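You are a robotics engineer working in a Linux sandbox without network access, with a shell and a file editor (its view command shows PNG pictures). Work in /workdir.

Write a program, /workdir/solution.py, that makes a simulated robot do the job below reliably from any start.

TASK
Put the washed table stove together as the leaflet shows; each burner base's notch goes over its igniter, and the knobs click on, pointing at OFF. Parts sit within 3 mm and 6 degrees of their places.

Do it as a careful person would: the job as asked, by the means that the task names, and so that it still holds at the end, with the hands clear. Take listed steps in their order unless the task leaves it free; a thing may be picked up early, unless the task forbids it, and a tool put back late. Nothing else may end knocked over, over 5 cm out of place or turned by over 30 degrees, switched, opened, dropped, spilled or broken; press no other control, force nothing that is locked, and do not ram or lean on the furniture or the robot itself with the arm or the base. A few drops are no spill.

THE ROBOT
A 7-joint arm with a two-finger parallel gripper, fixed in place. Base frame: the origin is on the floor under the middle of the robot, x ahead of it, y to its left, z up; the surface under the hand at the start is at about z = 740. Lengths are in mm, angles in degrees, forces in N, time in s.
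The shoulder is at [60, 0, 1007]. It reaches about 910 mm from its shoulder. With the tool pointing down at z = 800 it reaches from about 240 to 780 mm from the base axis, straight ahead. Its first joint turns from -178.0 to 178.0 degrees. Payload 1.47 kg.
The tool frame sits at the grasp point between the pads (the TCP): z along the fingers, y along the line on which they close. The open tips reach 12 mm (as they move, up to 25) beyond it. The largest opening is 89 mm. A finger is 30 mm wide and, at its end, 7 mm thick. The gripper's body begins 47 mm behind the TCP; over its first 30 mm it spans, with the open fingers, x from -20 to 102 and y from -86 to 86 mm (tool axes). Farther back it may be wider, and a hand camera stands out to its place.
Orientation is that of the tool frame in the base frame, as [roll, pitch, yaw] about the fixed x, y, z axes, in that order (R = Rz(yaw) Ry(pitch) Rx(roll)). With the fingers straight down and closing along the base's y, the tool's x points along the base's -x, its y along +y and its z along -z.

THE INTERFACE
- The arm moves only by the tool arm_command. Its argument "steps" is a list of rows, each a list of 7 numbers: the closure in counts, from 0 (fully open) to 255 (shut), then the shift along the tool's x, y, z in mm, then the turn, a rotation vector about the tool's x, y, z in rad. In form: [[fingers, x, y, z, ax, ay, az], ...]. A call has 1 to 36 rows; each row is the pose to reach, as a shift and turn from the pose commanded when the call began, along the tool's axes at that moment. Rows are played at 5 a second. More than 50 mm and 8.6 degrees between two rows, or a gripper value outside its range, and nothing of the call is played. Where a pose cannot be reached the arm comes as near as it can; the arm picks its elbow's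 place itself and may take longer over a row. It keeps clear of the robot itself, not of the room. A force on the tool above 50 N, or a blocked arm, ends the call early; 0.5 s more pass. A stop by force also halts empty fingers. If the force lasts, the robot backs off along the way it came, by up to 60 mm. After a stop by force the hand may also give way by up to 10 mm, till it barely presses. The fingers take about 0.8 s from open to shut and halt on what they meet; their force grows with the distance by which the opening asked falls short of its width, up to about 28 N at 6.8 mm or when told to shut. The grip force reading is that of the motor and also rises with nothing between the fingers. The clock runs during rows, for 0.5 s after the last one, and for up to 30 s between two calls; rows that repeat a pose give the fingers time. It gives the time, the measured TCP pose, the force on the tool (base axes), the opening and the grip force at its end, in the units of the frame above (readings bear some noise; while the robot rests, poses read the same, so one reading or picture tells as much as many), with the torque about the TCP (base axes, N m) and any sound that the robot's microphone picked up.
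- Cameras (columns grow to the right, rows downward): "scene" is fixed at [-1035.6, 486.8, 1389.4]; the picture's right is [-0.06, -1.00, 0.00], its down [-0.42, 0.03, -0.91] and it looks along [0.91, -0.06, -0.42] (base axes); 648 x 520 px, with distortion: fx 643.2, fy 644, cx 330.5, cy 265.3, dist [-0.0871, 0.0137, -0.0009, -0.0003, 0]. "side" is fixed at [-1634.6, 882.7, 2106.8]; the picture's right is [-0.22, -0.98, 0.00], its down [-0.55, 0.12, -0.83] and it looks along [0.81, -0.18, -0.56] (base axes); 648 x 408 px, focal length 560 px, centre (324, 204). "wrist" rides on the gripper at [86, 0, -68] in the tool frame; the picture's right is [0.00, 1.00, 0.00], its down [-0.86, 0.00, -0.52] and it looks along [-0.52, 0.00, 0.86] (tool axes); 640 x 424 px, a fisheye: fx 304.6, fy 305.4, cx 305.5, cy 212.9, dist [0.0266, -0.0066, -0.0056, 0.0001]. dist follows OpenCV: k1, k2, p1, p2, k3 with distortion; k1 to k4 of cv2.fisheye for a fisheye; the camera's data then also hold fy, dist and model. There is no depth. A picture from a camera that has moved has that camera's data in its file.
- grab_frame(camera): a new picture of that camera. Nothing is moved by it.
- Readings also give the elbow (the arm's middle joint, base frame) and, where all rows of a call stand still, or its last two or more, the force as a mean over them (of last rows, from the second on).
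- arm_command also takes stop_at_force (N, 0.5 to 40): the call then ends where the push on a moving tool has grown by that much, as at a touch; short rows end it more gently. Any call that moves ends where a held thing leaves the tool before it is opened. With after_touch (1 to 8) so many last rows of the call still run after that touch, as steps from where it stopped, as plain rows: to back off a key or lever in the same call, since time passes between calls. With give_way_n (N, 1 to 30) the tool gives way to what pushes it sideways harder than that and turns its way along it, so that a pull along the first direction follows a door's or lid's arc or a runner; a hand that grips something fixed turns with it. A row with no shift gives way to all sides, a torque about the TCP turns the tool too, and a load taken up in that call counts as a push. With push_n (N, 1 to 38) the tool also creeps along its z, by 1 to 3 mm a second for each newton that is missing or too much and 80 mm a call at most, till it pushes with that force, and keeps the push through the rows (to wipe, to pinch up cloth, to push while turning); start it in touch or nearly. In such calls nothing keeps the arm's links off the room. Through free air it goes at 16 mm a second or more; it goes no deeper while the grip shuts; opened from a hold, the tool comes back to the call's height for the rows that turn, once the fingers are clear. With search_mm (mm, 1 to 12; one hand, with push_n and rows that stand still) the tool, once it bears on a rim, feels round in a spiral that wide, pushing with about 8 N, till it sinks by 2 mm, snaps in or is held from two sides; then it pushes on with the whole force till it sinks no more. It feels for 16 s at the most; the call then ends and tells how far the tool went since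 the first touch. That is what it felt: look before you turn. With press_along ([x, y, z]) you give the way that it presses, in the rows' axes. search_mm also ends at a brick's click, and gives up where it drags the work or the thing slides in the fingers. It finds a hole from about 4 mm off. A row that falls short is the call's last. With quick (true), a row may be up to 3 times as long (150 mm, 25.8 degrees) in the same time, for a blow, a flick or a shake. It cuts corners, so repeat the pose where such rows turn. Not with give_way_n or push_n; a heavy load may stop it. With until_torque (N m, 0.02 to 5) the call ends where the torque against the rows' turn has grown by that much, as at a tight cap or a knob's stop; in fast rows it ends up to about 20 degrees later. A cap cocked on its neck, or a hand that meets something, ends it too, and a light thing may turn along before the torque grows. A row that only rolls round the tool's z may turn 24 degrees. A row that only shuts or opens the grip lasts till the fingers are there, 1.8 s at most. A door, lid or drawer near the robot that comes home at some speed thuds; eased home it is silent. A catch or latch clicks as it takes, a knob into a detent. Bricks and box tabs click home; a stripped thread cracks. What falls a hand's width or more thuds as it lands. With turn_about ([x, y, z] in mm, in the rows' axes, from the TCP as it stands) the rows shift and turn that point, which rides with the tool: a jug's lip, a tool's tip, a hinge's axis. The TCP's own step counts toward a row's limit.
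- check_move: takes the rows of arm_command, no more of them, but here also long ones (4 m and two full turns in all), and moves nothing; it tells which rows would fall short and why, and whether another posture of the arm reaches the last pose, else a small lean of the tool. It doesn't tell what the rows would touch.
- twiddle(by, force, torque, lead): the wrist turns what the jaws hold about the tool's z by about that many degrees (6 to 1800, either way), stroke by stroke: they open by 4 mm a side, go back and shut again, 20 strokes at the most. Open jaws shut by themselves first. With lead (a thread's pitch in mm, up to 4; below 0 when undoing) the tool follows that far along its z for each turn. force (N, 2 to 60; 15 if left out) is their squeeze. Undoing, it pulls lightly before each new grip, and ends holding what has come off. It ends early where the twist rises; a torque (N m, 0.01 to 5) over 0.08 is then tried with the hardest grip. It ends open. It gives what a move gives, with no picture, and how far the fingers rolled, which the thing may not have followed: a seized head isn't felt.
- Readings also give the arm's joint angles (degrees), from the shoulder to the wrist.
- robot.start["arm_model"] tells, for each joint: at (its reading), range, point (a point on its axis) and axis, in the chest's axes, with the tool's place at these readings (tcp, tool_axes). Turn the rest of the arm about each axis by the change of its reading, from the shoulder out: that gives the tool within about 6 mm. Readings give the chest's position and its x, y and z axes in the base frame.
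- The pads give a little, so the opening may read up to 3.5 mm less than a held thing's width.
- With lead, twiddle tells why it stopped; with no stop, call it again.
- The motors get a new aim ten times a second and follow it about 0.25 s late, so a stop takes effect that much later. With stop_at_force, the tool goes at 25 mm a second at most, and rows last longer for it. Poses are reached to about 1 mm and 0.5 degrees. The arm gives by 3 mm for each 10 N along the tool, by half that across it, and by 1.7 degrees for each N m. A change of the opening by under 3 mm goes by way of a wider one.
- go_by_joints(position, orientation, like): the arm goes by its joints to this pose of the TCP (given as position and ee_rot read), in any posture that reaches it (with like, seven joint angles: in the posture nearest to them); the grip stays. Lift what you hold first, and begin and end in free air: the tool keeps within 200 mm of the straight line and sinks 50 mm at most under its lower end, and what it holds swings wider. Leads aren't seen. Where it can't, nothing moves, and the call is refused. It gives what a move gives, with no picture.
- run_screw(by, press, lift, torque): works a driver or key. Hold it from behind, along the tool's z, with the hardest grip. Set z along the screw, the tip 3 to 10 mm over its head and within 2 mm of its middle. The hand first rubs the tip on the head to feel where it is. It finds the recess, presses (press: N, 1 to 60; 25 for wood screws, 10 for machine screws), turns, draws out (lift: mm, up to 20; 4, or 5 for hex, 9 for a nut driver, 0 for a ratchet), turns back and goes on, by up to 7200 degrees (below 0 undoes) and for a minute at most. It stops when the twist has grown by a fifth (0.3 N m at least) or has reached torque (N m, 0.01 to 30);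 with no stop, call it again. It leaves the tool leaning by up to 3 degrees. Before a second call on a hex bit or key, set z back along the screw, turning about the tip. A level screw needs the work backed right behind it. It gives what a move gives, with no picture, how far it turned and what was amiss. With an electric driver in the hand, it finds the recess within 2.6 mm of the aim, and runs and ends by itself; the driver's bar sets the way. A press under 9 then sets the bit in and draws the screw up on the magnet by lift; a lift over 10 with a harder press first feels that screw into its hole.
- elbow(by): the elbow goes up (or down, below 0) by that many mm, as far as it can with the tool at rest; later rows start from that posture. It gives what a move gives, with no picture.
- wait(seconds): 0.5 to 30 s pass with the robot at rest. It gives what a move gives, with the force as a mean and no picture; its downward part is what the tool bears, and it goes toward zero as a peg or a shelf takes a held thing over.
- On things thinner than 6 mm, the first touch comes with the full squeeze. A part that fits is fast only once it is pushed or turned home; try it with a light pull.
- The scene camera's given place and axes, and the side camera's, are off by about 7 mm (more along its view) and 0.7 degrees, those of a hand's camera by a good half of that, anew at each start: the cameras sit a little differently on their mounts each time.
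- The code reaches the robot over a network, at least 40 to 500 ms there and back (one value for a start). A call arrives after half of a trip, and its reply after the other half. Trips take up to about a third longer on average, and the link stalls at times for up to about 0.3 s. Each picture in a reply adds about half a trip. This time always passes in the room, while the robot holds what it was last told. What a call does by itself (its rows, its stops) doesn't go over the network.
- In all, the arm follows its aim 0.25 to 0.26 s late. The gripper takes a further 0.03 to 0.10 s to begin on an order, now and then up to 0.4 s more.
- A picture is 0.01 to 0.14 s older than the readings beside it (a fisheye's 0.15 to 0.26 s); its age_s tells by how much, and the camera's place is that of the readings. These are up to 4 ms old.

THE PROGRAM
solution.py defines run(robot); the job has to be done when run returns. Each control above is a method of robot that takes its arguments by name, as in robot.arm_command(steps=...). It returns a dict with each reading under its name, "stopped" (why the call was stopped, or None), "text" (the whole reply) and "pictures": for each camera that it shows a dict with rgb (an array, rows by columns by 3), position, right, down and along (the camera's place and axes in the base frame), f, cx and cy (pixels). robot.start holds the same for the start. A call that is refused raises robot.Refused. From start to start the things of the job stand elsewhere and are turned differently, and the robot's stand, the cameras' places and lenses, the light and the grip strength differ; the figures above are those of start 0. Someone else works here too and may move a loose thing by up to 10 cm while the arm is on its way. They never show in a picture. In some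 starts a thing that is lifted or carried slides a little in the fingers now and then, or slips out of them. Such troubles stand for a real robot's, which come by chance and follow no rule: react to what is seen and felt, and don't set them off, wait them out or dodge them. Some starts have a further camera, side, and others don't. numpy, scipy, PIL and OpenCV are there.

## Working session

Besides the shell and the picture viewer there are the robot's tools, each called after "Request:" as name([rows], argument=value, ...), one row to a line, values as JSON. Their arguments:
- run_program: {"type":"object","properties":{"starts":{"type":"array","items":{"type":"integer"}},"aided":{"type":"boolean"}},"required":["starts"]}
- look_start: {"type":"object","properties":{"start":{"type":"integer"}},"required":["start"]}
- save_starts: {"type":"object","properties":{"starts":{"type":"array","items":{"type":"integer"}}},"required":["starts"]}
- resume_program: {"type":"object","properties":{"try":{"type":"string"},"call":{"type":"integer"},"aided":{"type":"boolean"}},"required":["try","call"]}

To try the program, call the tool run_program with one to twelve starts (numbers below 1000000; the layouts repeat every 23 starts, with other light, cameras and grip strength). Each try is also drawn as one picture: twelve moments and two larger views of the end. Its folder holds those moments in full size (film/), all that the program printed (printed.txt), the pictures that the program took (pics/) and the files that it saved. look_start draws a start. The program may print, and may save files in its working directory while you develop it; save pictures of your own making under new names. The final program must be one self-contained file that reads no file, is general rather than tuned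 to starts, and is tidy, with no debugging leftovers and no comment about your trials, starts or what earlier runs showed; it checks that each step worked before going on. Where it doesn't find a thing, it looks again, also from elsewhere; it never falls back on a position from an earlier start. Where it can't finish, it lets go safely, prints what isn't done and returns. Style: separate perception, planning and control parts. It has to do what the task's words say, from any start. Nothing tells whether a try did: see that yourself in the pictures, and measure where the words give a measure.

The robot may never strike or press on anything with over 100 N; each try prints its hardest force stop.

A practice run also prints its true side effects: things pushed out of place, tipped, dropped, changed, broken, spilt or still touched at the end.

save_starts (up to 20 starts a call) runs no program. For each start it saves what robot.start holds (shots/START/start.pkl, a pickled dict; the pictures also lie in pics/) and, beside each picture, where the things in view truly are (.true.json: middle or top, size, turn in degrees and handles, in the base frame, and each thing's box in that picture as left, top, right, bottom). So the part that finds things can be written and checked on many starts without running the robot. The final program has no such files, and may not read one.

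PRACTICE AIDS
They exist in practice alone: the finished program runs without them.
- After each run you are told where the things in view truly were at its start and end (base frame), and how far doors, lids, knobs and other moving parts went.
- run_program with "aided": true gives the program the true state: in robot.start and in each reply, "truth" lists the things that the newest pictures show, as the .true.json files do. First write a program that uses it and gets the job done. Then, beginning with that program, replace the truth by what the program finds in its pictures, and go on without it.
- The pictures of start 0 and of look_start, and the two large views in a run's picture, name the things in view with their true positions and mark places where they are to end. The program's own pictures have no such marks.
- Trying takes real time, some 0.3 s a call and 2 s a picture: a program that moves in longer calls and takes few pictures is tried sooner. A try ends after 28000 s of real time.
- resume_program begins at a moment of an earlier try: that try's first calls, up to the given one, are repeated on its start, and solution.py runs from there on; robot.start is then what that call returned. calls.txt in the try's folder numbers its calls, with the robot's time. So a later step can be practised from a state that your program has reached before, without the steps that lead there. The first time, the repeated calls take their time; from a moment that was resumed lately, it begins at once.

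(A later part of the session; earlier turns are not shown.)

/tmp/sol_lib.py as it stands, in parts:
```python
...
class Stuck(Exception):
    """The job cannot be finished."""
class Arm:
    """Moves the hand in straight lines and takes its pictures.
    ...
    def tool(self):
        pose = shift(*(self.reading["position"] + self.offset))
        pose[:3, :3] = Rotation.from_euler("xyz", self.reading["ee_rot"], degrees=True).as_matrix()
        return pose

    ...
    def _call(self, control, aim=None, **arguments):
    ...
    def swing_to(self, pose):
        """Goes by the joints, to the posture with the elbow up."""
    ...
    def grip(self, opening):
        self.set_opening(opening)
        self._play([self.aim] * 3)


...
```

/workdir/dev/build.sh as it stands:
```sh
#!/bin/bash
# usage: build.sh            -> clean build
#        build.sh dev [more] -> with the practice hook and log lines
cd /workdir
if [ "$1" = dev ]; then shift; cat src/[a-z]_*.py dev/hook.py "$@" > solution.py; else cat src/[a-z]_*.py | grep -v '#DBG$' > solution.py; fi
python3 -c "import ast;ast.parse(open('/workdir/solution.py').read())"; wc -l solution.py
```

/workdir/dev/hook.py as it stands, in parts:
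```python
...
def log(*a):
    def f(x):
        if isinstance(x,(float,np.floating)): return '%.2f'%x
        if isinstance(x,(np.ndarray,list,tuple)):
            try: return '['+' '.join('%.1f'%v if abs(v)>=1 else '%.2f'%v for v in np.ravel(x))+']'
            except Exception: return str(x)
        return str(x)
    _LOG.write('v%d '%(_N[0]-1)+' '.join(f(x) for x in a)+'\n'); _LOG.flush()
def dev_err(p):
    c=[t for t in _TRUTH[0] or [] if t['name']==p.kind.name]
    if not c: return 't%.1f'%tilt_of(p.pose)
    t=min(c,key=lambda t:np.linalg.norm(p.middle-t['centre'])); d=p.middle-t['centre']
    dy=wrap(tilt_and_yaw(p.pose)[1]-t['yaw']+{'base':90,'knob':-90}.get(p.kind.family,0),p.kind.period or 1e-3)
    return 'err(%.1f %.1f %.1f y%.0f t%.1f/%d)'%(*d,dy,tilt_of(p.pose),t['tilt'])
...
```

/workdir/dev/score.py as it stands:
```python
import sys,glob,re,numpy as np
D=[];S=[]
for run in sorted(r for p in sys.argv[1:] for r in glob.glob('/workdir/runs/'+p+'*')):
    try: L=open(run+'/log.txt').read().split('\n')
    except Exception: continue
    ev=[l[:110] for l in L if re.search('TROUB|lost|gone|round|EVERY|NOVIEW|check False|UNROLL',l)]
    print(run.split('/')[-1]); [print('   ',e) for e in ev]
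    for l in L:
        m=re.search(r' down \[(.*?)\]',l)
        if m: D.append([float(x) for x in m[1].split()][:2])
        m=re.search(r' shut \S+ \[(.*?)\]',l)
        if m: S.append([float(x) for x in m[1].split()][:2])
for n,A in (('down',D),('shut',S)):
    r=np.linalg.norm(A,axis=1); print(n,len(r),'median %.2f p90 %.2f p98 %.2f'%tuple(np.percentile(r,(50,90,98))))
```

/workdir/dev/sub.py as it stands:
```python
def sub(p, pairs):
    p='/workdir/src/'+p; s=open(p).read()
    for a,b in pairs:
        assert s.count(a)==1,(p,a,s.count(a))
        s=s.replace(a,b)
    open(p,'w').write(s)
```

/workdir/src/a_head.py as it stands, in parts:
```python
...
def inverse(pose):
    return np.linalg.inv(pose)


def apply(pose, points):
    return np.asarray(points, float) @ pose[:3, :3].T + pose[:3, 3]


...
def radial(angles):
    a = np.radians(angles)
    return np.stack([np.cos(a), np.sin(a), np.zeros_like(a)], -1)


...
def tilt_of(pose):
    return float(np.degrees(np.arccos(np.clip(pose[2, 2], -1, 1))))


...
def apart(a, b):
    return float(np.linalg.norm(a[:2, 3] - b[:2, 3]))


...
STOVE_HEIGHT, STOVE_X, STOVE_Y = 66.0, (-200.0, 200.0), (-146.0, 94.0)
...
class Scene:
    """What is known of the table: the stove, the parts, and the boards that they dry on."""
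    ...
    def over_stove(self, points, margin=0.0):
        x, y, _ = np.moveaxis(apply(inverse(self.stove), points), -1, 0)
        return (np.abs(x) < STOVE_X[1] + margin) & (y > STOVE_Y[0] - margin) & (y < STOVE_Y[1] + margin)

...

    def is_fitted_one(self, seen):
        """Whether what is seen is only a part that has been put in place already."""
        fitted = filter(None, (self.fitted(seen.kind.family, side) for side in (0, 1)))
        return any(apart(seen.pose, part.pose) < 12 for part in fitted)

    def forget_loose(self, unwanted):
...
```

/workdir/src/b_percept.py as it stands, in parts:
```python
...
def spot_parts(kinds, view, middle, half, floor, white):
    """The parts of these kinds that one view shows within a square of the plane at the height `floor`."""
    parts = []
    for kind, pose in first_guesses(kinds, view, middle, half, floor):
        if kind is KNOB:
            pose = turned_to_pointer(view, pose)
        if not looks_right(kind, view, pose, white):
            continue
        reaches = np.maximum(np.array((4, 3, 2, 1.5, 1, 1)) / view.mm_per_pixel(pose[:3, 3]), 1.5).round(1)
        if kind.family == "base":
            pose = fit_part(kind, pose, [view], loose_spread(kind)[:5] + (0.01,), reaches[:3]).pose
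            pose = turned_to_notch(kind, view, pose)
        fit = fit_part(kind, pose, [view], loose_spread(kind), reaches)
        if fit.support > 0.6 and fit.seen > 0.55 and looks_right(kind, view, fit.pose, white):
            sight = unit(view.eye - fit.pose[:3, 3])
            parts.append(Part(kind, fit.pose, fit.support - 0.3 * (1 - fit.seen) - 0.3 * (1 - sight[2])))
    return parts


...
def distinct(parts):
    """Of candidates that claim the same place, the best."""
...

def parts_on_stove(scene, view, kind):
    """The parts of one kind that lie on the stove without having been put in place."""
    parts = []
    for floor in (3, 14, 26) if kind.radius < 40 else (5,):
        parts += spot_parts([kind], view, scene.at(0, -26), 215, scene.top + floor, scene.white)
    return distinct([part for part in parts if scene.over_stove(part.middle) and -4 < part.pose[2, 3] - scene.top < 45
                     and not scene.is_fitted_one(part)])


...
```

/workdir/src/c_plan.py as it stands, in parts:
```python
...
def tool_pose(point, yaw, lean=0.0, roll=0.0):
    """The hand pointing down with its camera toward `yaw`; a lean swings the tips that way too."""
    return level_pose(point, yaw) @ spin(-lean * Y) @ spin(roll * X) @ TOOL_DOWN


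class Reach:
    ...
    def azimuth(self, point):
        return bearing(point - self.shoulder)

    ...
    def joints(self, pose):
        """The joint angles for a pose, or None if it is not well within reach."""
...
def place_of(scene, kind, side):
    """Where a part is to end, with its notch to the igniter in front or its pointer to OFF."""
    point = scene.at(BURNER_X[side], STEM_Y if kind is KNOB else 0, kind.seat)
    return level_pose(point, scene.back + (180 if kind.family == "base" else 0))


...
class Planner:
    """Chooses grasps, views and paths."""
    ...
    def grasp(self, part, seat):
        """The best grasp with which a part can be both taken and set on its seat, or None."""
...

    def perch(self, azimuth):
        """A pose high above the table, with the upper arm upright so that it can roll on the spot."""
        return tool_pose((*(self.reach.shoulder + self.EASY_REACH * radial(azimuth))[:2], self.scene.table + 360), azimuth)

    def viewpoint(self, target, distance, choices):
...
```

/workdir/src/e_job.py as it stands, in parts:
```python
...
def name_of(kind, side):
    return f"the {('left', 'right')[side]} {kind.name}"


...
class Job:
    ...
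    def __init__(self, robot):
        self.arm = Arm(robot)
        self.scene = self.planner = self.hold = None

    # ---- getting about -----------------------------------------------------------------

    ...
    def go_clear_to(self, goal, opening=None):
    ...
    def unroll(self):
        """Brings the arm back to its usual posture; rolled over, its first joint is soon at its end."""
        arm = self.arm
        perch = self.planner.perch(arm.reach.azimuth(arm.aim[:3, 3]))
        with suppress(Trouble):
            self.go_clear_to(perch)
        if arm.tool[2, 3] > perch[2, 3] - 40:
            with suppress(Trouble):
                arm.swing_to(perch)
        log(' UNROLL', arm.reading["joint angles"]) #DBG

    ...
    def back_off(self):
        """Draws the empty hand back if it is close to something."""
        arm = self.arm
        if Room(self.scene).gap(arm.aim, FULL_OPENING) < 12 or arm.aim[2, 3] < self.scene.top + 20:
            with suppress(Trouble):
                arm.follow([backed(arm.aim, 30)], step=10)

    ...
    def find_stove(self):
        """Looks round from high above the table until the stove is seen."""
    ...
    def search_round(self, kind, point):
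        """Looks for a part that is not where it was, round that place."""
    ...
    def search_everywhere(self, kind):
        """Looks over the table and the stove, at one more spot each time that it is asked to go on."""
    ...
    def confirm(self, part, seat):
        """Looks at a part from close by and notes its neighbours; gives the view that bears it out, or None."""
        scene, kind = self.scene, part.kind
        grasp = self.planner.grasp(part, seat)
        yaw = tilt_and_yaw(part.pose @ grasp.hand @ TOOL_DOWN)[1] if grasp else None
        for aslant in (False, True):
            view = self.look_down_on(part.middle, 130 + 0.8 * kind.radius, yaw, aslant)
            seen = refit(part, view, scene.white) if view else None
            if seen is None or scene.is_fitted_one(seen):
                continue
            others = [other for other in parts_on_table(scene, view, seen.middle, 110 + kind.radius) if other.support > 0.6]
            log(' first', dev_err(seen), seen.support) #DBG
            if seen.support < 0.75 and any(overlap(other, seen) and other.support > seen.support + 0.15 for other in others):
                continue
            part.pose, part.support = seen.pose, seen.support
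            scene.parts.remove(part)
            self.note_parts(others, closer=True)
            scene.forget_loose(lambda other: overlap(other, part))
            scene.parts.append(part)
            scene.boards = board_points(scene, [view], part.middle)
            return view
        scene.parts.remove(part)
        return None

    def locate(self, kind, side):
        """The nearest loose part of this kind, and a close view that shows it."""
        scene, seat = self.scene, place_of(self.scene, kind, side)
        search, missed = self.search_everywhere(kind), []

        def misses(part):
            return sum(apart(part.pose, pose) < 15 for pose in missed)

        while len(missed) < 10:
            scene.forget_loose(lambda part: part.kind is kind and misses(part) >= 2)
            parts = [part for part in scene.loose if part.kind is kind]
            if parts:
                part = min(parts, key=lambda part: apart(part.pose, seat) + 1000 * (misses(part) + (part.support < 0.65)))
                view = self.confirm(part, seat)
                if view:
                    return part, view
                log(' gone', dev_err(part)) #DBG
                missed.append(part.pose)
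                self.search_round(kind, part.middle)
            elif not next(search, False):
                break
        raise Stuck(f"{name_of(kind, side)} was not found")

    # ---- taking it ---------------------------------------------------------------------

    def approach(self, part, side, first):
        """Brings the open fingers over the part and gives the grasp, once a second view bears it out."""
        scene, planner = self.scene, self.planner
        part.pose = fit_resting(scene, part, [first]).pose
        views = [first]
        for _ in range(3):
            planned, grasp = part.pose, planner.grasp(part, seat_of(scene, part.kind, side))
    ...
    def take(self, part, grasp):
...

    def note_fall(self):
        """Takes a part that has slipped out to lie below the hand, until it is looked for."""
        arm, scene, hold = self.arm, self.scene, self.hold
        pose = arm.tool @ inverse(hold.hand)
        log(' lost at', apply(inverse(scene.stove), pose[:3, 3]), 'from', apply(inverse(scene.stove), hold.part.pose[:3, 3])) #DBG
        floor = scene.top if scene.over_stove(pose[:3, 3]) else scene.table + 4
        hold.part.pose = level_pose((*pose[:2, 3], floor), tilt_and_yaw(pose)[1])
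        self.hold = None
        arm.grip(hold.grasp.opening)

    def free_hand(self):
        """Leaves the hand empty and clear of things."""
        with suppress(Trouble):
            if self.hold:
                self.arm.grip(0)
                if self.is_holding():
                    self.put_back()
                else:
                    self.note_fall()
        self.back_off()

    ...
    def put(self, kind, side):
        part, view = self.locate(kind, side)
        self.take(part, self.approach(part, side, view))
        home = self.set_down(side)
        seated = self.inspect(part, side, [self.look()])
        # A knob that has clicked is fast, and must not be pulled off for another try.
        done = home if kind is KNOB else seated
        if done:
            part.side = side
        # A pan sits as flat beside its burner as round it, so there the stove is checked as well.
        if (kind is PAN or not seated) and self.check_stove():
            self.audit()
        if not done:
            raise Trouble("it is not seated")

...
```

Request:
run_program(starts=[10,30,31,35], aided=true)

```text
start 10: the program ran to its end; ended at 695 s after 342 calls; force stops 0; side effects: none; picture: runs/022_start10/film.png
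truly, at the start (base frame, mm): table stove middle [539.0, 20.0, 783.0], turned -90.0 degrees; drip pan middle [397.0, 432.0, 755.0], turned 91.0 degrees; large burner base middle [450.0, 284.0, 756.0], turned 65.0 degrees; large flame ring middle [575.0, 279.0, 754.0], turned -90.0 degrees; large burner cap middle [659.0, 279.0, 755.0], turned -90.0 degrees; wire grate middle [611.0, 420.0, 773.0], turned -90.0 degrees; drip pan middle [410.0, -367.0, 755.0], turned -35.0 degrees; small burner base middle [482.0, -240.0, 756.0], turned -139.0 degrees; small flame ring middle [360.0, -107.0, 746.0], turned -89.0 degrees; small burner cap middle [763.0, -236.0, 747.0], turned -147.0 degrees; wire grate middle [645.0, -473.0, 771.0], turned -129.0 degrees; gas knob middle [359.0, 217.0, 752.0], turned -106.0 degrees; gas knob middle [380.0, -238.0, 760.0], turned -137.0 degrees; small burner board middle [535.0, -335.0, 744.0], turned -90.0 degrees
truly, at the end (base frame, mm): table stove middle [539.0, 20.0, 783.0], turned -90.0 degrees; drip pan middle [559.0, 118.0, 813.0], turned 46.0 degrees; large burner base middle [557.0, 119.0, 820.0], turned -90.0 degrees; large flame ring middle [557.0, 119.0, 829.0], turned -150.0 degrees; large burner cap middle [558.0, 119.0, 836.0], turned -103.0 degrees; wire grate middle [557.0, 118.0, 831.0], turned -90.0 degrees; drip pan middle [558.0, -79.0, 813.0], turned 11.0 degrees; small burner base middle [558.0, -77.0, 820.0], turned -89.0 degrees; small flame ring middle [558.0, -76.0, 829.0], turned 80.0 degrees; small burner cap middle [558.0, -77.0, 836.0], turned -27.0 degrees; wire grate middle [558.0, -77.0, 831.0], turned -90.0 degrees; gas knob middle [438.0, 118.0, 821.0], turned -90.0 degrees; gas knob middle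 [438.0, -78.0, 821.0], turned -90.0 degrees; table stove leaflet middle [821.0, 26.0, 873.0], turned -87.0 degrees; small burner board middle [535.0, -335.0, 744.0], turned -90.0 degrees; large burner board middle [535.0, 375.0, 744.0], turned -90.0 degrees
Trouble with the left large burner base: it is no longer where it was.
Trouble with the left large burner cap: it has slipped out.
Trouble with the right wire grate: the arm was stopped in row 7: the held thing left the tool; the commanded pose is now the measured one.
The stove is put together.

start 30: the program ran to its end; ended at 658 s after 338 calls; force stops 0; side effects: none; picture: runs/022_start30/film.png
truly, at the start (base frame, mm): table stove middle [539.0, 170.0, 783.0], turned -90.0 degrees; drip pan middle [396.0, 594.0, 755.0], turned 1.0 degrees; large burner base middle [490.0, 429.0, 756.0], turned -115.0 degrees; large flame ring middle [575.0, 429.0, 754.0], turned -90.0 degrees; large burner cap middle [659.0, 429.0, 755.0], turned -90.0 degrees; wire grate middle [611.0, 570.0, 773.0], turned -90.0 degrees; drip pan middle [425.0, -246.0, 755.0], turned -173.0 degrees; small burner base middle [525.0, -85.0, 756.0], turned -156.0 degrees; small flame ring middle [348.0, 164.0, 746.0], turned -45.0 degrees; small burner cap middle [760.0, -135.0, 747.0], turned 51.0 degrees; wire grate middle [602.0, -315.0, 773.0], turned 18.0 degrees; gas knob middle [355.0, 429.0, 752.0], turned -31.0 degrees; gas knob middle [401.0, -132.0, 760.0], turned -16.0 degrees; small burner board middle [525.0, -182.0, 744.0], turned -90.0 degrees
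truly, at the end (base frame, mm): table stove middle [539.0, 170.0, 783.0], turned -90.0 degrees; drip pan middle [557.0, 268.0, 813.0], turned -30.0 degrees; large burner base middle [557.0, 268.0, 820.0], turned -91.0 degrees; large flame ring middle [558.0, 269.0, 829.0], turned -120.0 degrees; large burner cap middle [558.0, 269.0, 836.0], turned -135.0 degrees; wire grate middle [559.0, 269.0, 831.0], turned -90.0 degrees; drip pan middle [558.0, 73.0, 813.0], turned -129.0 degrees; small burner base middle [558.0, 73.0, 820.0], turned -90.0 degrees; small flame ring middle [557.0, 72.0, 829.0], turned -14.0 degrees; small burner cap middle [556.0, 72.0, 836.0], turned 153.0 degrees; wire grate middle [558.0, 72.0, 831.0], turned 90.0 degrees; gas knob middle [438.0, 268.0, 821.0], turned -90.0 degrees; gas knob middle [438.0, 72.0, 821.0], turned -90.0 degrees; table stove leaflet middle [849.0, 134.0, 873.0], turned -90.0 degrees; small burner board middle [525.0, -182.0, 744.0], turned -90.0 degrees; large burner board middle [535.0, 526.0, 744.0], turned -90.0 degrees
Trouble with the left large burner cap: the arm was stopped in row 1: the held thing left the tool; the commanded pose is now the measured one.
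The stove is put together.

start 31: the program ran to its end; ended at 698 s after 327 calls; force stops 0; side effects: none; picture: runs/022_start31/film.png
truly, at the start (base frame, mm): table stove middle [431.0, -403.0, 783.0], turned -135.0 degrees; drip pan middle [658.0, -1.0, 755.0], turned -12.0 degrees; large burner base middle [579.0, -184.0, 756.0], turned -160.0 degrees; large flame ring middle [399.0, -184.0, 746.0], turned 108.0 degrees; large burner cap middle [699.0, -304.0, 755.0], turned -135.0 degrees; wire grate middle [764.0, -170.0, 773.0], turned -135.0 degrees; drip pan middle [52.0, -613.0, 755.0], turned 8.0 degrees; small burner base middle [213.0, -551.0, 756.0], turned -110.0 degrees; small flame ring middle [273.0, -611.0, 754.0], turned -135.0 degrees; small burner cap middle [332.0, -670.0, 755.0], turned -135.0 degrees; wire grate middle [203.0, -825.0, 770.0], turned -6.0 degrees; gas knob middle [518.0, -88.0, 760.0], turned 65.0 degrees; gas knob middle [187.0, -489.0, 760.0], turned -133.0 degrees
truly, at the end (base frame, mm): table stove middle [431.0, -403.0, 783.0], turned -135.0 degrees; drip pan middle [513.0, -347.0, 813.0], turned -40.0 degrees; large burner base middle [513.0, -346.0, 820.0], turned -135.0 degrees; large flame ring middle [513.0, -346.0, 829.0], turned 137.0 degrees; large burner cap middle [514.0, -346.0, 836.0], turned -150.0 degrees; wire grate middle [514.0, -346.0, 831.0], turned -135.0 degrees; drip pan middle [374.0, -485.0, 813.0], turned 39.0 degrees; small burner base middle [375.0, -485.0, 820.0], turned -135.0 degrees; small flame ring middle [375.0, -485.0, 829.0], turned -72.0 degrees; small burner cap middle [375.0, -485.0, 836.0], turned -109.0 degrees; wire grate middle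 [375.0, -485.0, 831.0], turned -45.0 degrees; gas knob middle [428.0, -262.0, 821.0], turned -135.0 degrees; gas knob middle [290.0, -400.0, 821.0], turned -135.0 degrees; table stove leaflet middle [654.0, -617.0, 873.0], turned -127.0 degrees; large burner board middle [679.0, -148.0, 744.0], turned -135.0 degrees; small burner board middle [177.0, -651.0, 744.0], turned -135.0 degrees
Trouble with the left large burner base: the arm was stopped in row 8: the held thing left the tool; the commanded pose is now the measured one.
Trouble with the left large burner base: no grasp is in reach and clear.
The stove is put together.

start 35: the program ran to its end; ended at 517 s after 285 calls; force stops 0; side effects: none; picture: runs/022_start35/film.png
truly, at the start (base frame, mm): table stove middle [346.0, 383.0, 783.0], turned -44.0 degrees; drip pan middle [-5.0, 593.0, 755.0], turned 82.0 degrees; large burner base middle [121.0, 537.0, 756.0], turned -47.0 degrees; large flame ring middle [209.0, 604.0, 754.0], turned -45.0 degrees; large burner cap middle [269.0, 663.0, 755.0], turned -45.0 degrees; wire grate middle [135.0, 729.0, 773.0], turned -45.0 degrees; drip pan middle [615.0, 1.0, 755.0], turned -82.0 degrees; small burner base middle [520.0, 101.0, 756.0], turned -17.0 degrees; small flame ring middle [595.0, 240.0, 754.0], turned 167.0 degrees; small burner cap middle [635.0, 297.0, 755.0], turned -45.0 degrees; wire grate middle [756.0, 163.0, 772.0], turned -66.0 degrees; gas knob middle [93.0, 465.0, 760.0], turned 139.0 degrees; gas knob middle [428.0, 104.0, 760.0], turned 169.0 degrees
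truly, at the end (base frame, mm): table stove middle [346.0, 383.0, 783.0], turned -44.0 degrees; drip pan middle [289.0, 465.0, 813.0], turned 54.0 degrees; large burner base middle [288.0, 464.0, 820.0], turned -44.0 degrees; large flame ring middle [288.0, 465.0, 829.0], turned -104.0 degrees; large burner cap middle [289.0, 465.0, 836.0], turned -44.0 degrees; wire grate middle [289.0, 464.0, 831.0], turned -44.0 degrees; drip pan middle [429.0, 327.0, 813.0], turned -51.0 degrees; small burner base middle [430.0, 328.0, 820.0], turned -43.0 degrees; small flame ring middle [429.0, 327.0, 829.0], turned -178.0 degrees; small burner cap middle [429.0, 328.0, 836.0], turned -34.0 degrees; wire grate middle [431.0, 328.0, 831.0], turned -44.0 degrees; gas knob middle [205.0, 378.0, 821.0], turned -45.0 degrees; gas knob middle [346.0, 242.0, 821.0], turned -44.0 degrees; table stove leaflet middle [617.0, 589.0, 873.0], turned -39.0 degrees; large burner board middle [113.0, 643.0, 744.0], turned -45.0 degrees; small burner board middle [615.0, 141.0, 744.0], turned -45.0 degrees
The stove is put together.
```

```bash
cd /workdir; python3 dev/score.py 022; sed -n '/== large burner base 0/,/== small burner base/p' runs/022_start31/log.txt | cut -c1-160
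```

```text
022_start10
    v19  UNROLL [-26.3 0.50 -25.1 94.6 0.10 84.7 -0.10]
    v27  TROUBLE it is no longer where it was
    v29  gone err(-27.7 -62.3 0.3 y-0 t0.0/0)
    v30  round [('large burner base', np.float64(0.98), 'err(0.4 0.3 0.9 y-0 t1.1/0)')]
    v37  UNROLL [111.1 -1.0 -145.5 94.1 -0.50 85.2 0.60]
    v41  UNROLL [123.9 -0.50 -132.5 94.8 -0.50 84.7 0.40]
    v42  UNROLL [144.7 -0.50 -153.5 94.6 -0.20 84.8 0.40]
    v43  UNROLL [41.7 0.70 -7.5 94.4 0.20 84.9 -0.30]
    v57  TROUBLE it has slipped out
    v57  lost at [-259.2 101.1 -40.2] from [-259.0 100.8 -58.0]
    v79  TROUBLE the arm was stopped in row 7: the held thing left the tool; the commanded pose is now the measure
    v79  lost at [395.6 66.5 75.4] from [492.4 86.8 -62.9]
    v81  gone err(-31.2 84.3 -2.2 y8 t0.0/3)
    v82  round [('wire grate', np.float64(0.93), 'err(0.1 0.6 -0.9 y-0 t3.2/3)')]
022_start30
    v53  TROUBLE the arm was stopped in row 1: the held thing left the tool; the commanded pose is now the measure
    v53  lost at [-258.5 100.0 -39.5] from [-259.2 100.1 -58.0]
    v78  UNROLL [-77.6 -0.90 137.5 94.4 0.70 85.0 -0.50]
    v82  UNROLL [-126.5 -0.70 161.7 94.2 0.60 85.1 -0.40]
    v83  UNROLL [-93.0 -0.80 133.8 94.4 0.60 85.0 -0.70]
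    v88  UNROLL [-129.7 -1.0 140.2 94.3 0.40 85.0 -0.10]
    v89  UNROLL [-110.7 -0.60 128.2 94.8 0.40 84.6 -0.10]
    v90  UNROLL [-105.3 -1.1 126.5 94.3 1.0 85.2 -0.70]
    v91  UNROLL [-120.7 -0.40 153.2 94.6 0.50 84.8 -0.40]
    v92  UNROLL [-110.4 -1.0 138.1 94.3 0.90 85.0 -0.40]
    v93  UNROLL [-104.9 -1.0 132.6 94.3 1.0 85.1 -0.60]
    v94  UNROLL [-112.2 -0.50 141.2 94.7 0.40 84.7 -0.20]
    v95  UNROLL [-84.7 0.20 87.8 95.1 -0.20 84.3 0.20]
022_start31
    v28  TROUBLE the arm was stopped in row 8: the held thing left the tool; the commanded pose is now the measure
    v28  lost at [-95.6 -1.5 34.1] from [-259.1 -66.8 -58.0]
    v30  round [('large burner base', np.float64(0.97), 'err(-0.4 -1.2 -0.1 y-0 t0.3/0)'), ('large burner base', n
    v30  TROUBLE no grasp is in reach and clear
    v88  UNROLL [52.9 -1.3 -132.9 93.9 -0.90 85.4 0.60]
    v92  UNROLL [70.6 -0.90 -130.3 94.5 -0.50 84.9 0.60]
    v93  UNROLL [76.2 -0.60 -130.3 94.7 -0.60 84.6 0.70]
    v94  UNROLL [46.0 -0.20 -93.7 95.1 -0.30 84.3 0.40]
022_start35
down 48 median 0.80 p90 1.48 p98 2.23
shut 52 median 0.76 p90 1.42 p98 1.93
v25 == large burner base 0 164.10 13
v26  first err(0.4 -1.5 0.4 y0 t0.5/0) 1.00
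v27  second err(0.3 -1.6 0.7 y0 t0.0/0) 1.00 1.00 z 7.99 cost 1.14 14 wind -90.09
v27  shut 57.10 [0.33 -0.58 -1.3] [-0.16 0.03 0.98]
v28  closed rel(0.23 -0.86 -0.20 | -0.2 0.4 0.3 s1.00 v0.85)
v28  TROUBLE the arm was stopped in row 8: the held thing left the tool; the commanded pose is now the measured one
v28  lost at [-95.6 -1.5 34.1] from [-259.1 -66.8 -58.0]
v28 == large burner base 0 187.60 13
v29  first err(-74.9 -161.7 36.7 y34 t0.8/0) 0.75
v30  round [('large burner base', np.float64(0.97), 'err(-0.4 -1.2 -0.1 y-0 t0.3/0)'), ('large burner base', np.float64(0.59), 'err(-208.7 -298.5 55.9 y-109 t10
v30  TROUBLE no grasp is in reach and clear
v30 == large burner base 0 198.10 14
v31  first err(0.3 -1.1 0.7 y-0 t0.7/0) 1.00
v31  elbow 51.10
v32  second err(0.1 -1.2 0.7 y-0 t0.0/0) 0.83 1.00 z 7.99 cost 0.34 14 wind 84.26
v32  shut 57.80 [-0.49 -0.58 0.45] [0.03 -0.28 -0.01]
v33  closed rel(-0.43 -0.59 -0.05 | -0.1 0.0 0.1 s0.88 v0.81)
v34  hover rel(-0.00 -0.04 -0.05 | -0.0 0.3 0.0 s0.81 v0.81) 57.80
v34  turned 0 1.00 1.00
v34  down [-0.84 0.16 -0.14] [0.10 -0.40 -0.20] {}
v34  centred [-0.48 0.70 0.14]
v36  check True [0.22 0.24 -0.17] 0.19 0.03 0.63 err(-0.1 -1.1 -0.5 y0 t0.2/0)
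v36 == small burner base 1 239.80 14
```

```bash
cd /workdir; grep -B2 -A1 go_by runs/022_start30/calls.txt | sed -n '1,30p' | tr '\n' ';'; echo; grep -E "^v(88|89) " runs/022_start30/texts.txt | sed -E 's/wrist_force.*joint angles/q/' | cut -c1-200
```

```text
1 1.0 s arm_command;2 4.4 s go_by_joints;3 4.5 s grab_frame;--;244 474.9 s grab_frame;245 477.9 s arm_command;246 481.1 s go_by_joints;247 483.5 s arm_command;--;264 512.7 s grab_frame;265 514.8 s arm_command;266 517.9 s go_by_joints;267 520.4 s arm_command;--;269 521.3 s grab_frame;270 524.3 s arm_command;271 527.8 s go_by_joints;272 531.5 s arm_command;--;292 568.0 s grab_frame;293 570.3 s arm_command;294 573.9 s go_by_joints;295 576.3 s arm_command;--;297 577.6 s grab_frame;298 580.5 s arm_command;299 583.9 s go_by_joints;300 586.1 s arm_command;--;302 587.0 s grab_frame;
v88 rows 8 {} | time_s: 570.3 | position: [532.1, 92.8, 1101.2] | ee_rot: [-179.9, 0.1, 10.7] | q: [-130.5, -1.3, 141.0, 93.7, 0.9, 85.4, -0.3]
v88 rows 9 {} | time_s: 576.3 | position: [387.1, 104.3, 868.0] | ee_rot: [-179.8, -19.7, -33.7] | q: [-127.6, 24.1, 151.4, 158.1, -44.9, 41.5, 92.5]
v89 rows 10 {} | time_s: 580.5 | position: [518.1, 143.4, 1098.9] | ee_rot: [179.9, -0.2, 17.6] | q: [-111.4, -0.7, 128.4, 94.8, 0.5, 84.5, -0.6]
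v89 rows 8 {} | time_s: 586.1 | position: [475.5, 166.2, 924.3] | ee_rot: [179.6, 0.3, -22.1] | q: [-103.5, 1.7, 125.7, 125.4, -1.7, 56.2, 45.2]
```

```bash
cd /workdir/dev; python3 - <<'E'
from sub import sub
sub('c_plan.py',[('''    def perch(self, azimuth):
        """A pose high above the table, with the upper arm upright so that it can roll on the spot."""
        return tool_pose((*(self.reach.shoulder + self.EASY_REACH * radial(azimuth))[:2], self.scene.table + 360), azimuth)
''','''    def perches(self, azimuth):
        """Poses high above the table: where the upper arm is upright and can roll on the spot, and farther out."""
        return [tool_pose((*(self.reach.shoulder + distance * radial(azimuth))[:2], self.scene.table + 360), azimuth)
                for distance in (self.EASY_REACH, self.EASY_REACH + 100)]
''')])
sub('a_head.py',[('''    def is_fitted_one(self, seen):
        """Whether what is seen is only a part that has been put in place already."""
        fitted = filter(None, (self.fitted(seen.kind.family, side) for side in (0, 1)))
        return any(apart(seen.pose, part.pose) < 12 for part in fitted)
''','''    def could_be_loose(self, seen):
        """Whether a part could lie where it seems to, and is not one that has been put in place already."""
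        x, y, z = apply(inverse(self.stove), seen.pose[:3, 3])
        if self.over_stove(seen.middle):
            fitted = filter(None, (self.fitted(seen.kind.family, side) for side in (0, 1)))
            return -5 < z < 55 and not any(apart(seen.pose, part.pose) < 12 for part in fitted)
        on_leaflet = abs(x) < 190 and y > 205
        return y > -260 and -20 < z + STOVE_HEIGHT < 30 + 0.4 * seen.kind.radius * (tilt_of(seen.pose) > 10) and not on_leaflet
''')])
s=open('../src/b_percept.py').read()
a=s.index("    parts = []\n    for part in spot_parts(scene.loose_kinds"); b=s.index("def parts_on_stove")
s=s[:a]+'''    parts = spot_parts(scene.loose_kinds, view, middle, half, scene.table + 5, scene.white)
    return distinct([part for part in parts if scene.could_be_loose(part) and not scene.over_stove(part.middle)])


'''+s[b:]
a=s.index("    return distinct([part for part in parts if scene.over_stove(part.middle) and -4"); b=s.index("\n\n# ====",a)
s=s[:a]+'''    return distinct([part for part in parts if scene.could_be_loose(part) and scene.over_stove(part.middle)])
'''+s[b:]
open('../src/b_percept.py','w').write(s)
s=open('../src/e_job.py').read()
a=s.index("    def locate("); b=s.index("    # ---- taking it")
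s=s[:a]+'''    def misses(self, part):
        return sum(apart(part.pose, pose) < 15 for pose in self.missed)

    def locate(self, kind, side):
        """The nearest loose part of this kind, and a close view that shows it."""
        seat, search = place_of(self.scene, kind, side), self.search_everywhere(kind)

        def rank(part):
            return max(self.misses(part), 1) + (part.support < 0.65), apart(part.pose, seat)

        while len(self.missed) < 25:
            part = min((part for part in self.scene.loose if part.kind is kind), key=rank, default=None)
            # A place that has failed twice may hold a mere likeness, so the search goes on first.
            if (part is None or self.misses(part) == 2) and next(search, False):
                continue
            if part is None:
                break
            view = self.confirm(part, seat)
            self.missed.append(part.pose)
            if view:
                return part, view
            log(' gone', dev_err(part)) #DBG
            if self.misses(part) < 3:
                self.search_round(kind, part.middle)
        raise Stuck(f"{name_of(kind, side)} was not found")

'''+s[b:]
a=s.index("    def note_fall("); b=s.index("    def free_hand(")
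s=s[:a]+'''    def seek_fallen(self):
        """Looks for a part that has slipped out, below the hand and back where it was taken."""
        arm, hold = self.arm, self.hold
        here, origin = arm.tool @ inverse(hold.hand), hold.part.pose
        log(' lost at', apply(inverse(self.scene.stove), here[:3, 3]), 'from', apply(inverse(self.scene.stove), origin[:3, 3])) #DBG
        self.hold = None
        arm.grip(hold.grasp.opening)
        self.back_off()
        self.scene.parts.remove(hold.part)
        for pose in [here, origin] if apart(here, origin) > 80 else [origin]:
            self.search_round(hold.part.kind, np.r_[pose[:2, 3], self.scene.table + 20])

'''+s[b:]
open('../src/e_job.py','w').write(s)
sub('e_job.py',[("self.note_fall()","self.seek_fallen()"),
("if seen is None or scene.is_fitted_one(seen):","if seen is None or not scene.could_be_loose(seen):"),
("        self.scene = self.planner = self.hold = None\n","        self.scene = self.planner = self.hold = None\n        self.missed = []    # poses at which the part that is wanted next was not got\n"),
("        self.take(part, self.approach(part, side, view))\n","        self.take(part, self.approach(part, side, view))\n        self.missed.clear()\n"),
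('''        perch = self.planner.perch(arm.reach.azimuth(arm.aim[:3, 3]))
        with suppress(Trouble):
            self.go_clear_to(perch)
        if arm.tool[2, 3] > perch[2, 3] - 40:
            with suppress(Trouble):
                arm.swing_to(perch)
''','''        upright, outer = self.planner.perches(arm.reach.azimuth(arm.aim[:3, 3]))
        with suppress(Trouble):
            self.go_clear_to(upright)
        if arm.tool[2, 3] > upright[2, 3] - 40:
            with suppress(Trouble):
                arm.swing_to(outer)
''')])
E
cat > x_unroll.py <<'E'

def run(robot):
    job=Job(robot); arm=job.arm
    job.scene=Scene(job.find_stove()); job.planner=Planner(arm.reach,job.scene)
    for az,sg in ((20,-1),(-20,1),(45,-1),(5,-1)):
        up,out=job.planner.perches(az); q=arm.reach.joints(out); q[0]+=170*sg; q[1]*=-1; q[2]-=170*sg
        arm._call(robot.go_by_joints,position=out[:3,3].tolist(),orientation=Rotation.from_matrix(out[:3,:3]).as_euler('xyz',degrees=True).tolist(),like=q.tolist())
        a=arm.reading['joint angles']; t=arm.reading['time_s']; job.unroll(); print(np.round(a),np.round(arm.reading['joint angles']),round(arm.reading['time_s']-t,1))
E
cd ..; dev/build.sh dev dev/x_unroll.py
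```

```text
2045 solution.py
```

Request:
run_program(starts=[30], aided=true)

```text
start 30: the program ran to its end; ended at 42 s after 15 calls; force stops 0; side effects: none; picture: runs/023_start30/film.png
truly, at the start (base frame, mm): table stove middle [539.0, 170.0, 783.0], turned -90.0 degrees; drip pan middle [396.0, 594.0, 755.0], turned 1.0 degrees; large burner base middle [490.0, 429.0, 756.0], turned -115.0 degrees; large flame ring middle [575.0, 429.0, 754.0], turned -90.0 degrees; large burner cap middle [659.0, 429.0, 755.0], turned -90.0 degrees; wire grate middle [611.0, 570.0, 773.0], turned -90.0 degrees; drip pan middle [425.0, -246.0, 755.0], turned -173.0 degrees; small burner base middle [525.0, -85.0, 756.0], turned -156.0 degrees; small flame ring middle [348.0, 164.0, 746.0], turned -45.0 degrees; small burner cap middle [760.0, -135.0, 747.0], turned 51.0 degrees; wire grate middle [602.0, -315.0, 773.0], turned 18.0 degrees; gas knob middle [355.0, 429.0, 752.0], turned -31.0 degrees; gas knob middle [401.0, -132.0, 760.0], turned -16.0 degrees; small burner board middle [525.0, -182.0, 744.0], turned -90.0 degrees
truly, at the end (base frame, mm): table stove middle [539.0, 170.0, 783.0], turned -90.0 degrees; drip pan middle [396.0, 594.0, 755.0], turned 1.0 degrees; large burner base middle [490.0, 429.0, 756.0], turned -115.0 degrees; large flame ring middle [575.0, 429.0, 754.0], turned -90.0 degrees; large burner cap middle [659.0, 429.0, 755.0], turned -90.0 degrees; wire grate middle [611.0, 570.0, 773.0], turned -90.0 degrees; drip pan middle [425.0, -246.0, 755.0], turned -173.0 degrees; small burner base middle [525.0, -85.0, 756.0], turned -156.0 degrees; small flame ring middle [348.0, 164.0, 746.0],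 turned -45.0 degrees; small burner cap middle [760.0, -135.0, 747.0], turned 51.0 degrees; wire grate middle [602.0, -315.0, 773.0], turned 18.0 degrees; gas knob middle [355.0, 429.0, 752.0], turned -31.0 degrees; gas knob middle [401.0, -132.0, 760.0], turned -16.0 degrees; table stove leaflet middle [849.0, 134.0, 873.0], turned -90.0 degrees; small burner board middle [525.0, -182.0, 744.0], turned -90.0 degrees
[-147.  -24.  161.   65.    8.   92.   -4.] [20. 24.  0. 64.  0. 92.  0.] 5.2
[ 147.  -24. -160.   64.   -8.   93.    5.] [-20.  23.  -1.  65.   0.  92.  -0.] 5.2
[-122.  -24.  161.   65.    8.   92.   -4.] [44. 23.  1. 65. -1. 92.  0.] 5.3
[-161.  -24.  159.   65.    8.   92.   -5.] [ 5. 24.  0. 64. -0. 92.  0.] 5.2
```

```bash
cd /workdir/dev; python3 - <<'E'
from sub import sub
sub('a_head.py',[(" < 30 + 0.4 * seen.kind.radius * (tilt_of(seen.pose) > 10) and"," < 30 and")])
E
cat >> hook.py <<'E'

_MOV=[]
_ocall=Arm._call
def _dcall(self,control,aim=None,**k):
    before=self.aim.copy(); _ocall(self,control,aim,**k); r=self.reading
    _MOV.append((before,aim,self.tool,self.aim.copy(),r['stopped'],'out of reach' in r['text'],{a:(b if a!='steps' else len(b)) for a,b in k.items()})); _pk.dump(_MOV,open('moves.pkl','wb'))
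Arm._call=_dcall
E
cd ..; dev/build.sh dev
```

```text
2044 solution.py
```

Request:
run_program(starts=[31,53,56,71,80,91], aided=true)

```text
start 31: the program ran to its end; ended at 647 s after 328 calls; force stops 0; side effects: none; picture: runs/024_start31/film.png
truly, at the start (base frame, mm): table stove middle [431.0, -403.0, 783.0], turned -135.0 degrees; drip pan middle [658.0, -1.0, 755.0], turned -12.0 degrees; large burner base middle [579.0, -184.0, 756.0], turned -160.0 degrees; large flame ring middle [399.0, -184.0, 746.0], turned 108.0 degrees; large burner cap middle [699.0, -304.0, 755.0], turned -135.0 degrees; wire grate middle [764.0, -170.0, 773.0], turned -135.0 degrees; drip pan middle [52.0, -613.0, 755.0], turned 8.0 degrees; small burner base middle [213.0, -551.0, 756.0], turned -110.0 degrees; small flame ring middle [273.0, -611.0, 754.0], turned -135.0 degrees; small burner cap middle [332.0, -670.0, 755.0], turned -135.0 degrees; wire grate middle [203.0, -825.0, 770.0], turned -6.0 degrees; gas knob middle [518.0, -88.0, 760.0], turned 65.0 degrees; gas knob middle [187.0, -489.0, 760.0], turned -133.0 degrees
truly, at the end (base frame, mm): table stove middle [431.0, -403.0, 783.0], turned -135.0 degrees; drip pan middle [514.0, -346.0, 813.0], turned -42.0 degrees; large burner base middle [514.0, -346.0, 820.0], turned -135.0 degrees; large flame ring middle [514.0, -347.0, 829.0], turned 135.0 degrees; large burner cap middle [514.0, -347.0, 836.0], turned -150.0 degrees; wire grate middle [513.0, -347.0, 831.0], turned -135.0 degrees; drip pan middle [374.0, -485.0, 813.0], turned 39.0 degrees; small burner base middle [375.0, -486.0, 820.0], turned -136.0 degrees; small flame ring middle [375.0, -486.0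, 829.0], turned -60.0 degrees; small burner cap middle [375.0, -486.0, 836.0], turned -105.0 degrees; wire grate middle [374.0, -486.0, 831.0], turned -45.0 degrees; gas knob middle [428.0, -262.0, 821.0], turned -134.0 degrees; gas knob middle [290.0, -400.0, 821.0], turned -135.0 degrees; table stove leaflet middle [654.0, -617.0, 873.0], turned -127.0 degrees; large burner board middle [679.0, -148.0, 744.0], turned -135.0 degrees; small burner board middle [177.0, -650.0, 744.0], turned -135.0 degrees
Trouble with the left large flame ring: the arm was stopped in row 9: the held thing left the tool; the commanded pose is now the measured one.
Trouble with the right small flame ring: it has slipped out.
Trouble with the right small flame ring: the arm was stopped in row 8: the held thing left the tool; the commanded pose is now the measured one.
The stove is put together.

start 53: the program ran to its end; ended at 538 s after 277 calls; force stops 0; side effects: none; picture: runs/024_start53/film.png
truly, at the start (base frame, mm): table stove middle [539.0, 170.0, 783.0], turned -90.0 degrees; drip pan middle [396.0, 594.0, 755.0], turned 1.0 degrees; large burner base middle [490.0, 429.0, 756.0], turned -115.0 degrees; large flame ring middle [575.0, 429.0, 754.0], turned -90.0 degrees; large burner cap middle [659.0, 429.0, 755.0], turned -90.0 degrees; wire grate middle [611.0, 570.0, 773.0], turned -90.0 degrees; drip pan middle [425.0, -246.0, 755.0], turned -173.0 degrees; small burner base middle [525.0, -85.0, 756.0], turned -156.0 degrees; small flame ring middle [348.0, 164.0, 746.0], turned -45.0 degrees; small burner cap middle [760.0, -135.0, 747.0], turned 51.0 degrees; wire grate middle [602.0, -315.0, 773.0], turned 18.0 degrees; gas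 knob middle [355.0, 429.0, 752.0], turned -31.0 degrees; gas knob middle [401.0, -132.0, 760.0], turned -16.0 degrees; small burner board middle [525.0, -182.0, 744.0], turned -90.0 degrees
truly, at the end (base frame, mm): table stove middle [539.0, 170.0, 783.0], turned -90.0 degrees; drip pan middle [558.0, 268.0, 813.0], turned -29.0 degrees; large burner base middle [557.0, 268.0, 820.0], turned -90.0 degrees; large flame ring middle [557.0, 268.0, 829.0], turned -135.0 degrees; large burner cap middle [558.0, 269.0, 836.0], turned -105.0 degrees; wire grate middle [558.0, 269.0, 831.0], turned -90.0 degrees; drip pan middle [558.0, 72.0, 813.0], turned -129.0 degrees; small burner base middle [558.0, 72.0, 820.0], turned -90.0 degrees; small flame ring middle [558.0, 73.0, 829.0], turned -12.0 degrees; small burner cap middle [558.0, 73.0, 836.0], turned 156.0 degrees; wire grate middle [557.0, 72.0, 831.0], turned 90.0 degrees; gas knob middle [438.0, 268.0, 821.0], turned -90.0 degrees; gas knob middle [438.0, 72.0, 821.0], turned -90.0 degrees; table stove leaflet middle [849.0, 134.0, 873.0], turned -90.0 degrees; small burner board middle [525.0, -182.0, 744.0], turned -90.0 degrees; large burner board middle [535.0, 525.0, 744.0], turned -90.0 degrees
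The stove is put together.

start 56: the program ran to its end; ended at 647 s after 285 calls; force stops 0; side effects: none; picture: runs/024_start56/film.png
truly, at the start (base frame, mm): table stove middle [539.0, 20.0, 783.0], turned -90.0 degrees; drip pan middle [397.0, 432.0, 755.0], turned 91.0 degrees; large burner base middle [450.0, 284.0, 756.0], turned 65.0 degrees; large flame ring middle [575.0, 279.0, 754.0], turned -90.0 degrees; large burner cap middle [659.0, 279.0, 755.0], turned -90.0 degrees; wire grate middle [611.0, 420.0, 773.0], turned -90.0 degrees; drip pan middle [410.0, -367.0, 755.0], turned -35.0 degrees; small burner base middle [482.0, -240.0, 756.0], turned -139.0 degrees; small flame ring middle [360.0, -107.0, 746.0], turned -89.0 degrees; small burner cap middle [763.0, -236.0, 747.0], turned -147.0 degrees; wire grate middle [645.0, -473.0, 771.0], turned -129.0 degrees; gas knob middle [359.0, 217.0, 752.0], turned -106.0 degrees; gas knob middle [380.0, -238.0, 760.0], turned -137.0 degrees
truly, at the end (base frame, mm): table stove middle [539.0, 20.0, 783.0], turned -90.0 degrees; drip pan middle [557.0, 118.0, 813.0], turned 47.0 degrees; large burner base middle [557.0, 119.0, 820.0], turned -90.0 degrees; large flame ring middle [558.0, 118.0, 829.0], turned -150.0 degrees; large burner cap middle [558.0, 117.0, 836.0], turned -104.0 degrees; wire grate middle [558.0, 118.0, 831.0], turned -90.0 degrees; drip pan middle [557.0, -78.0, 813.0], turned 11.0 degrees; small burner base middle [558.0, -77.0, 820.0], turned -91.0 degrees; small flame ring middle [558.0, -78.0, 829.0], turned 76.0 degrees; small burner cap middle [558.0, -78.0, 836.0], turned -27.0 degrees; wire grate middle [557.0, -77.0, 831.0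], turned -91.0 degrees; gas knob middle [438.0, 118.0, 821.0], turned -90.0 degrees; gas knob middle [438.0, -78.0, 821.0], turned -90.0 degrees; table stove leaflet middle [821.0, 26.0, 873.0], turned -87.0 degrees; large burner board middle [535.0, 375.0, 744.0], turned -90.0 degrees; small burner board middle [535.0, -335.0, 744.0], turned -90.0 degrees
The stove is put together.

start 71: the program ran to its end; ended at 638 s after 283 calls; force stops 0; side effects: none; picture: runs/024_start71/film.png
truly, at the start (base frame, mm): table stove middle [283.0, 452.0, 783.0], turned -46.0 degrees; drip pan middle [-96.0, 660.0, 755.0], turned -178.0 degrees; large burner base middle [33.0, 594.0, 756.0], turned 21.0 degrees; large flame ring middle [139.0, 675.0, 754.0], turned -45.0 degrees; large burner cap middle [198.0, 734.0, 755.0], turned -45.0 degrees; wire grate middle [64.0, 800.0, 773.0], turned -45.0 degrees; drip pan middle [608.0, 88.0, 755.0], turned -10.0 degrees; small burner base middle [461.0, 255.0, 756.0], turned 108.0 degrees; small flame ring middle [619.0, 418.0, 746.0], turned 74.0 degrees; small burner cap middle [564.0, 368.0, 755.0], turned -45.0 degrees; wire grate middle [678.0, 281.0, 773.0], turned 143.0 degrees; gas knob middle [-34.0, 549.0, 757.0], turned 169.0 degrees; gas knob middle [408.0, 102.0, 757.0], turned 140.0 degrees; small burner board middle [544.0, 212.0, 744.0], turned -45.0 degrees
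truly, at the end (base frame, mm): table stove middle [283.0, 452.0, 783.0], turned -46.0 degrees; drip pan middle [229.0, 536.0, 813.0], turned 151.0 degrees; large burner base middle [228.0, 536.0, 820.0], turned -46.0 degrees; large flame ring middle [228.0, 536.0, 829.0], turned -76.0 degrees; large burner cap middle [228.0, 535.0, 836.0], turned -31.0 degrees; wire grate middle [228.0, 538.0, 831.0], turned -46.0 degrees; drip pan middle [363.0, 394.0, 813.0], turned 33.0 degrees; small burner base middle [364.0, 394.0, 820.0], turned -47.0 degrees; small flame ring middle [365.0, 394.0, 829.0], turned -134.0 degrees; small burner cap middle [364.0, 394.0, 836.0], turned -16.0 degrees; wire grate middle [363.0, 393.0, 831.0], turned -136.0 degrees; gas knob middle [141.0, 453.0, 821.0], turned -46.0 degrees; gas knob middle [277.0, 311.0, 821.0], turned -46.0 degrees; table stove leaflet middle [488.0, 657.0, 873.0], turned -45.0 degrees; large burner board middle [43.0, 714.0, 744.0], turned -45.0 degrees; small burner board middle [545.0, 212.0, 744.0], turned -45.0 degrees
The stove is put together.

start 80: the program ran to its end; ended at 617 s after 289 calls; force stops 0; side effects: none; picture: runs/024_start80/film.png
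truly, at the start (base frame, mm): table stove middle [332.0, 431.0, 783.0], turned -45.0 degrees; drip pan middle [-70.0, 627.0, 755.0], turned -154.0 degrees; large burner base middle [114.0, 579.0, 756.0], turned -70.0 degrees; large flame ring middle [174.0, 639.0, 754.0], turned -45.0 degrees; large burner cap middle [233.0, 699.0, 755.0], turned -45.0 degrees; wire grate middle [100.0, 764.0, 773.0], turned -45.0 degrees; drip pan middle [580.0, -4.0, 755.0], turned -19.0 degrees; small burner base middle [472.0, 164.0, 756.0], turned 152.0 degrees; small flame ring middle [295.0, 215.0, 746.0], turned 135.0 degrees; small burner cap middle [654.0, 395.0, 747.0], turned 129.0 degrees; wire grate middle [689.0, 211.0, 773.0], turned 15.0 degrees; gas knob middle [34.0, 472.0, 756.0], turned -41.0 degrees; gas knob middle [391.0, 124.0, 757.0], turned 19.0 degrees; large burner board middle [78.0, 679.0, 744.0], turned -45.0 degrees
truly, at the end (base frame, mm): table stove middle [332.0, 431.0, 783.0], turned -45.0 degrees; drip pan middle [276.0, 514.0, 813.0], turned 175.0 degrees; large burner base middle [275.0, 514.0, 820.0], turned -45.0 degrees; large flame ring middle [275.0, 514.0, 829.0], turned -75.0 degrees; large burner cap middle [276.0, 514.0, 836.0], turned -60.0 degrees; wire grate middle [277.0, 514.0, 831.0], turned -45.0 degrees; drip pan middle [415.0, 376.0, 813.0], turned 27.0 degrees; small burner base middle [415.0, 375.0, 820.0], turned -46.0 degrees; small flame ring middle [415.0, 376.0, 829.0], turned 165.0 degrees; small burner cap middle [414.0, 375.0, 836.0], turned -81.0 degrees; wire grate middle [414.0, 374.0, 831.0], turned 45.0 degrees; gas knob middle [191.0, 429.0, 821.0], turned -45.0 degrees; gas knob middle [330.0,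 290.0, 821.0], turned -46.0 degrees; table stove leaflet middle [523.0, 622.0, 873.0], turned -45.0 degrees; large burner board middle [78.0, 679.0, 744.0], turned -45.0 degrees; small burner board middle [580.0, 177.0, 744.0], turned -45.0 degrees
The stove is put together.

start 91: the program ran to its end; ended at 571 s after 288 calls; force stops 0; side effects: none; picture: runs/024_start91/film.png
truly, at the start (base frame, mm): table stove middle [261.0, 431.0, 783.0], turned -45.0 degrees; drip pan middle [-155.0, 695.0, 755.0], turned 34.0 degrees; large burner base middle [5.0, 543.0, 756.0], turned -122.0 degrees; large flame ring middle [103.0, 639.0, 754.0], turned -45.0 degrees; large burner cap middle [163.0, 699.0, 755.0], turned -45.0 degrees; wire grate middle [29.0, 764.0, 773.0], turned -45.0 degrees; drip pan middle [470.0, 19.0, 755.0], turned -7.0 degrees; small burner base middle [376.0, 188.0, 756.0], turned 94.0 degrees; small flame ring middle [505.0, 301.0, 754.0], turned 179.0 degrees; small burner cap middle [575.0, 352.0, 751.0], turned -168.0 degrees; wire grate middle [657.0, 199.0, 772.0], turned -5.0 degrees; gas knob middle [-33.0, 472.0, 757.0], turned 59.0 degrees; gas knob middle [258.0, 174.0, 752.0], turned 11.0 degrees
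truly, at the end (base frame, mm): table stove middle [261.0, 431.0, 783.0], turned -45.0 degrees; drip pan middle [206.0, 514.0, 813.0], turned 21.0 degrees; large burner base middle [205.0, 514.0, 820.0], turned -45.0 degrees; large flame ring middle [206.0, 514.0, 829.0], turned -75.0 degrees; large burner cap middle [205.0, 514.0, 836.0], turned -45.0 degrees; wire grate middle [205.0, 512.0, 831.0], turned -134.0 degrees; drip pan middle [344.0, 375.0, 813.0], turned 35.0 degrees; small burner base middle [344.0, 375.0, 820.0], turned -45.0 degrees; small flame ring middle [344.0, 375.0, 829.0], turned -121.0 degrees; small burner cap middle [344.0, 375.0, 836.0], turned 180.0 degrees; wire grate middle [343.0, 374.0, 831.0], turned 45.0 degrees; gas knob middle [120.0, 429.0, 821.0], turned -45.0 degrees; gas knob middle [259.0, 290.0, 821.0], turned -45.0 degrees; table stove leaflet middle [463.0, 636.0, 873.0], turned -40.0 degrees; large burner board middle [7.0, 679.0, 744.0], turned -45.0 degrees; small burner board middle [509.0, 177.0, 744.0], turned -45.0 degrees
The stove is put together.
```

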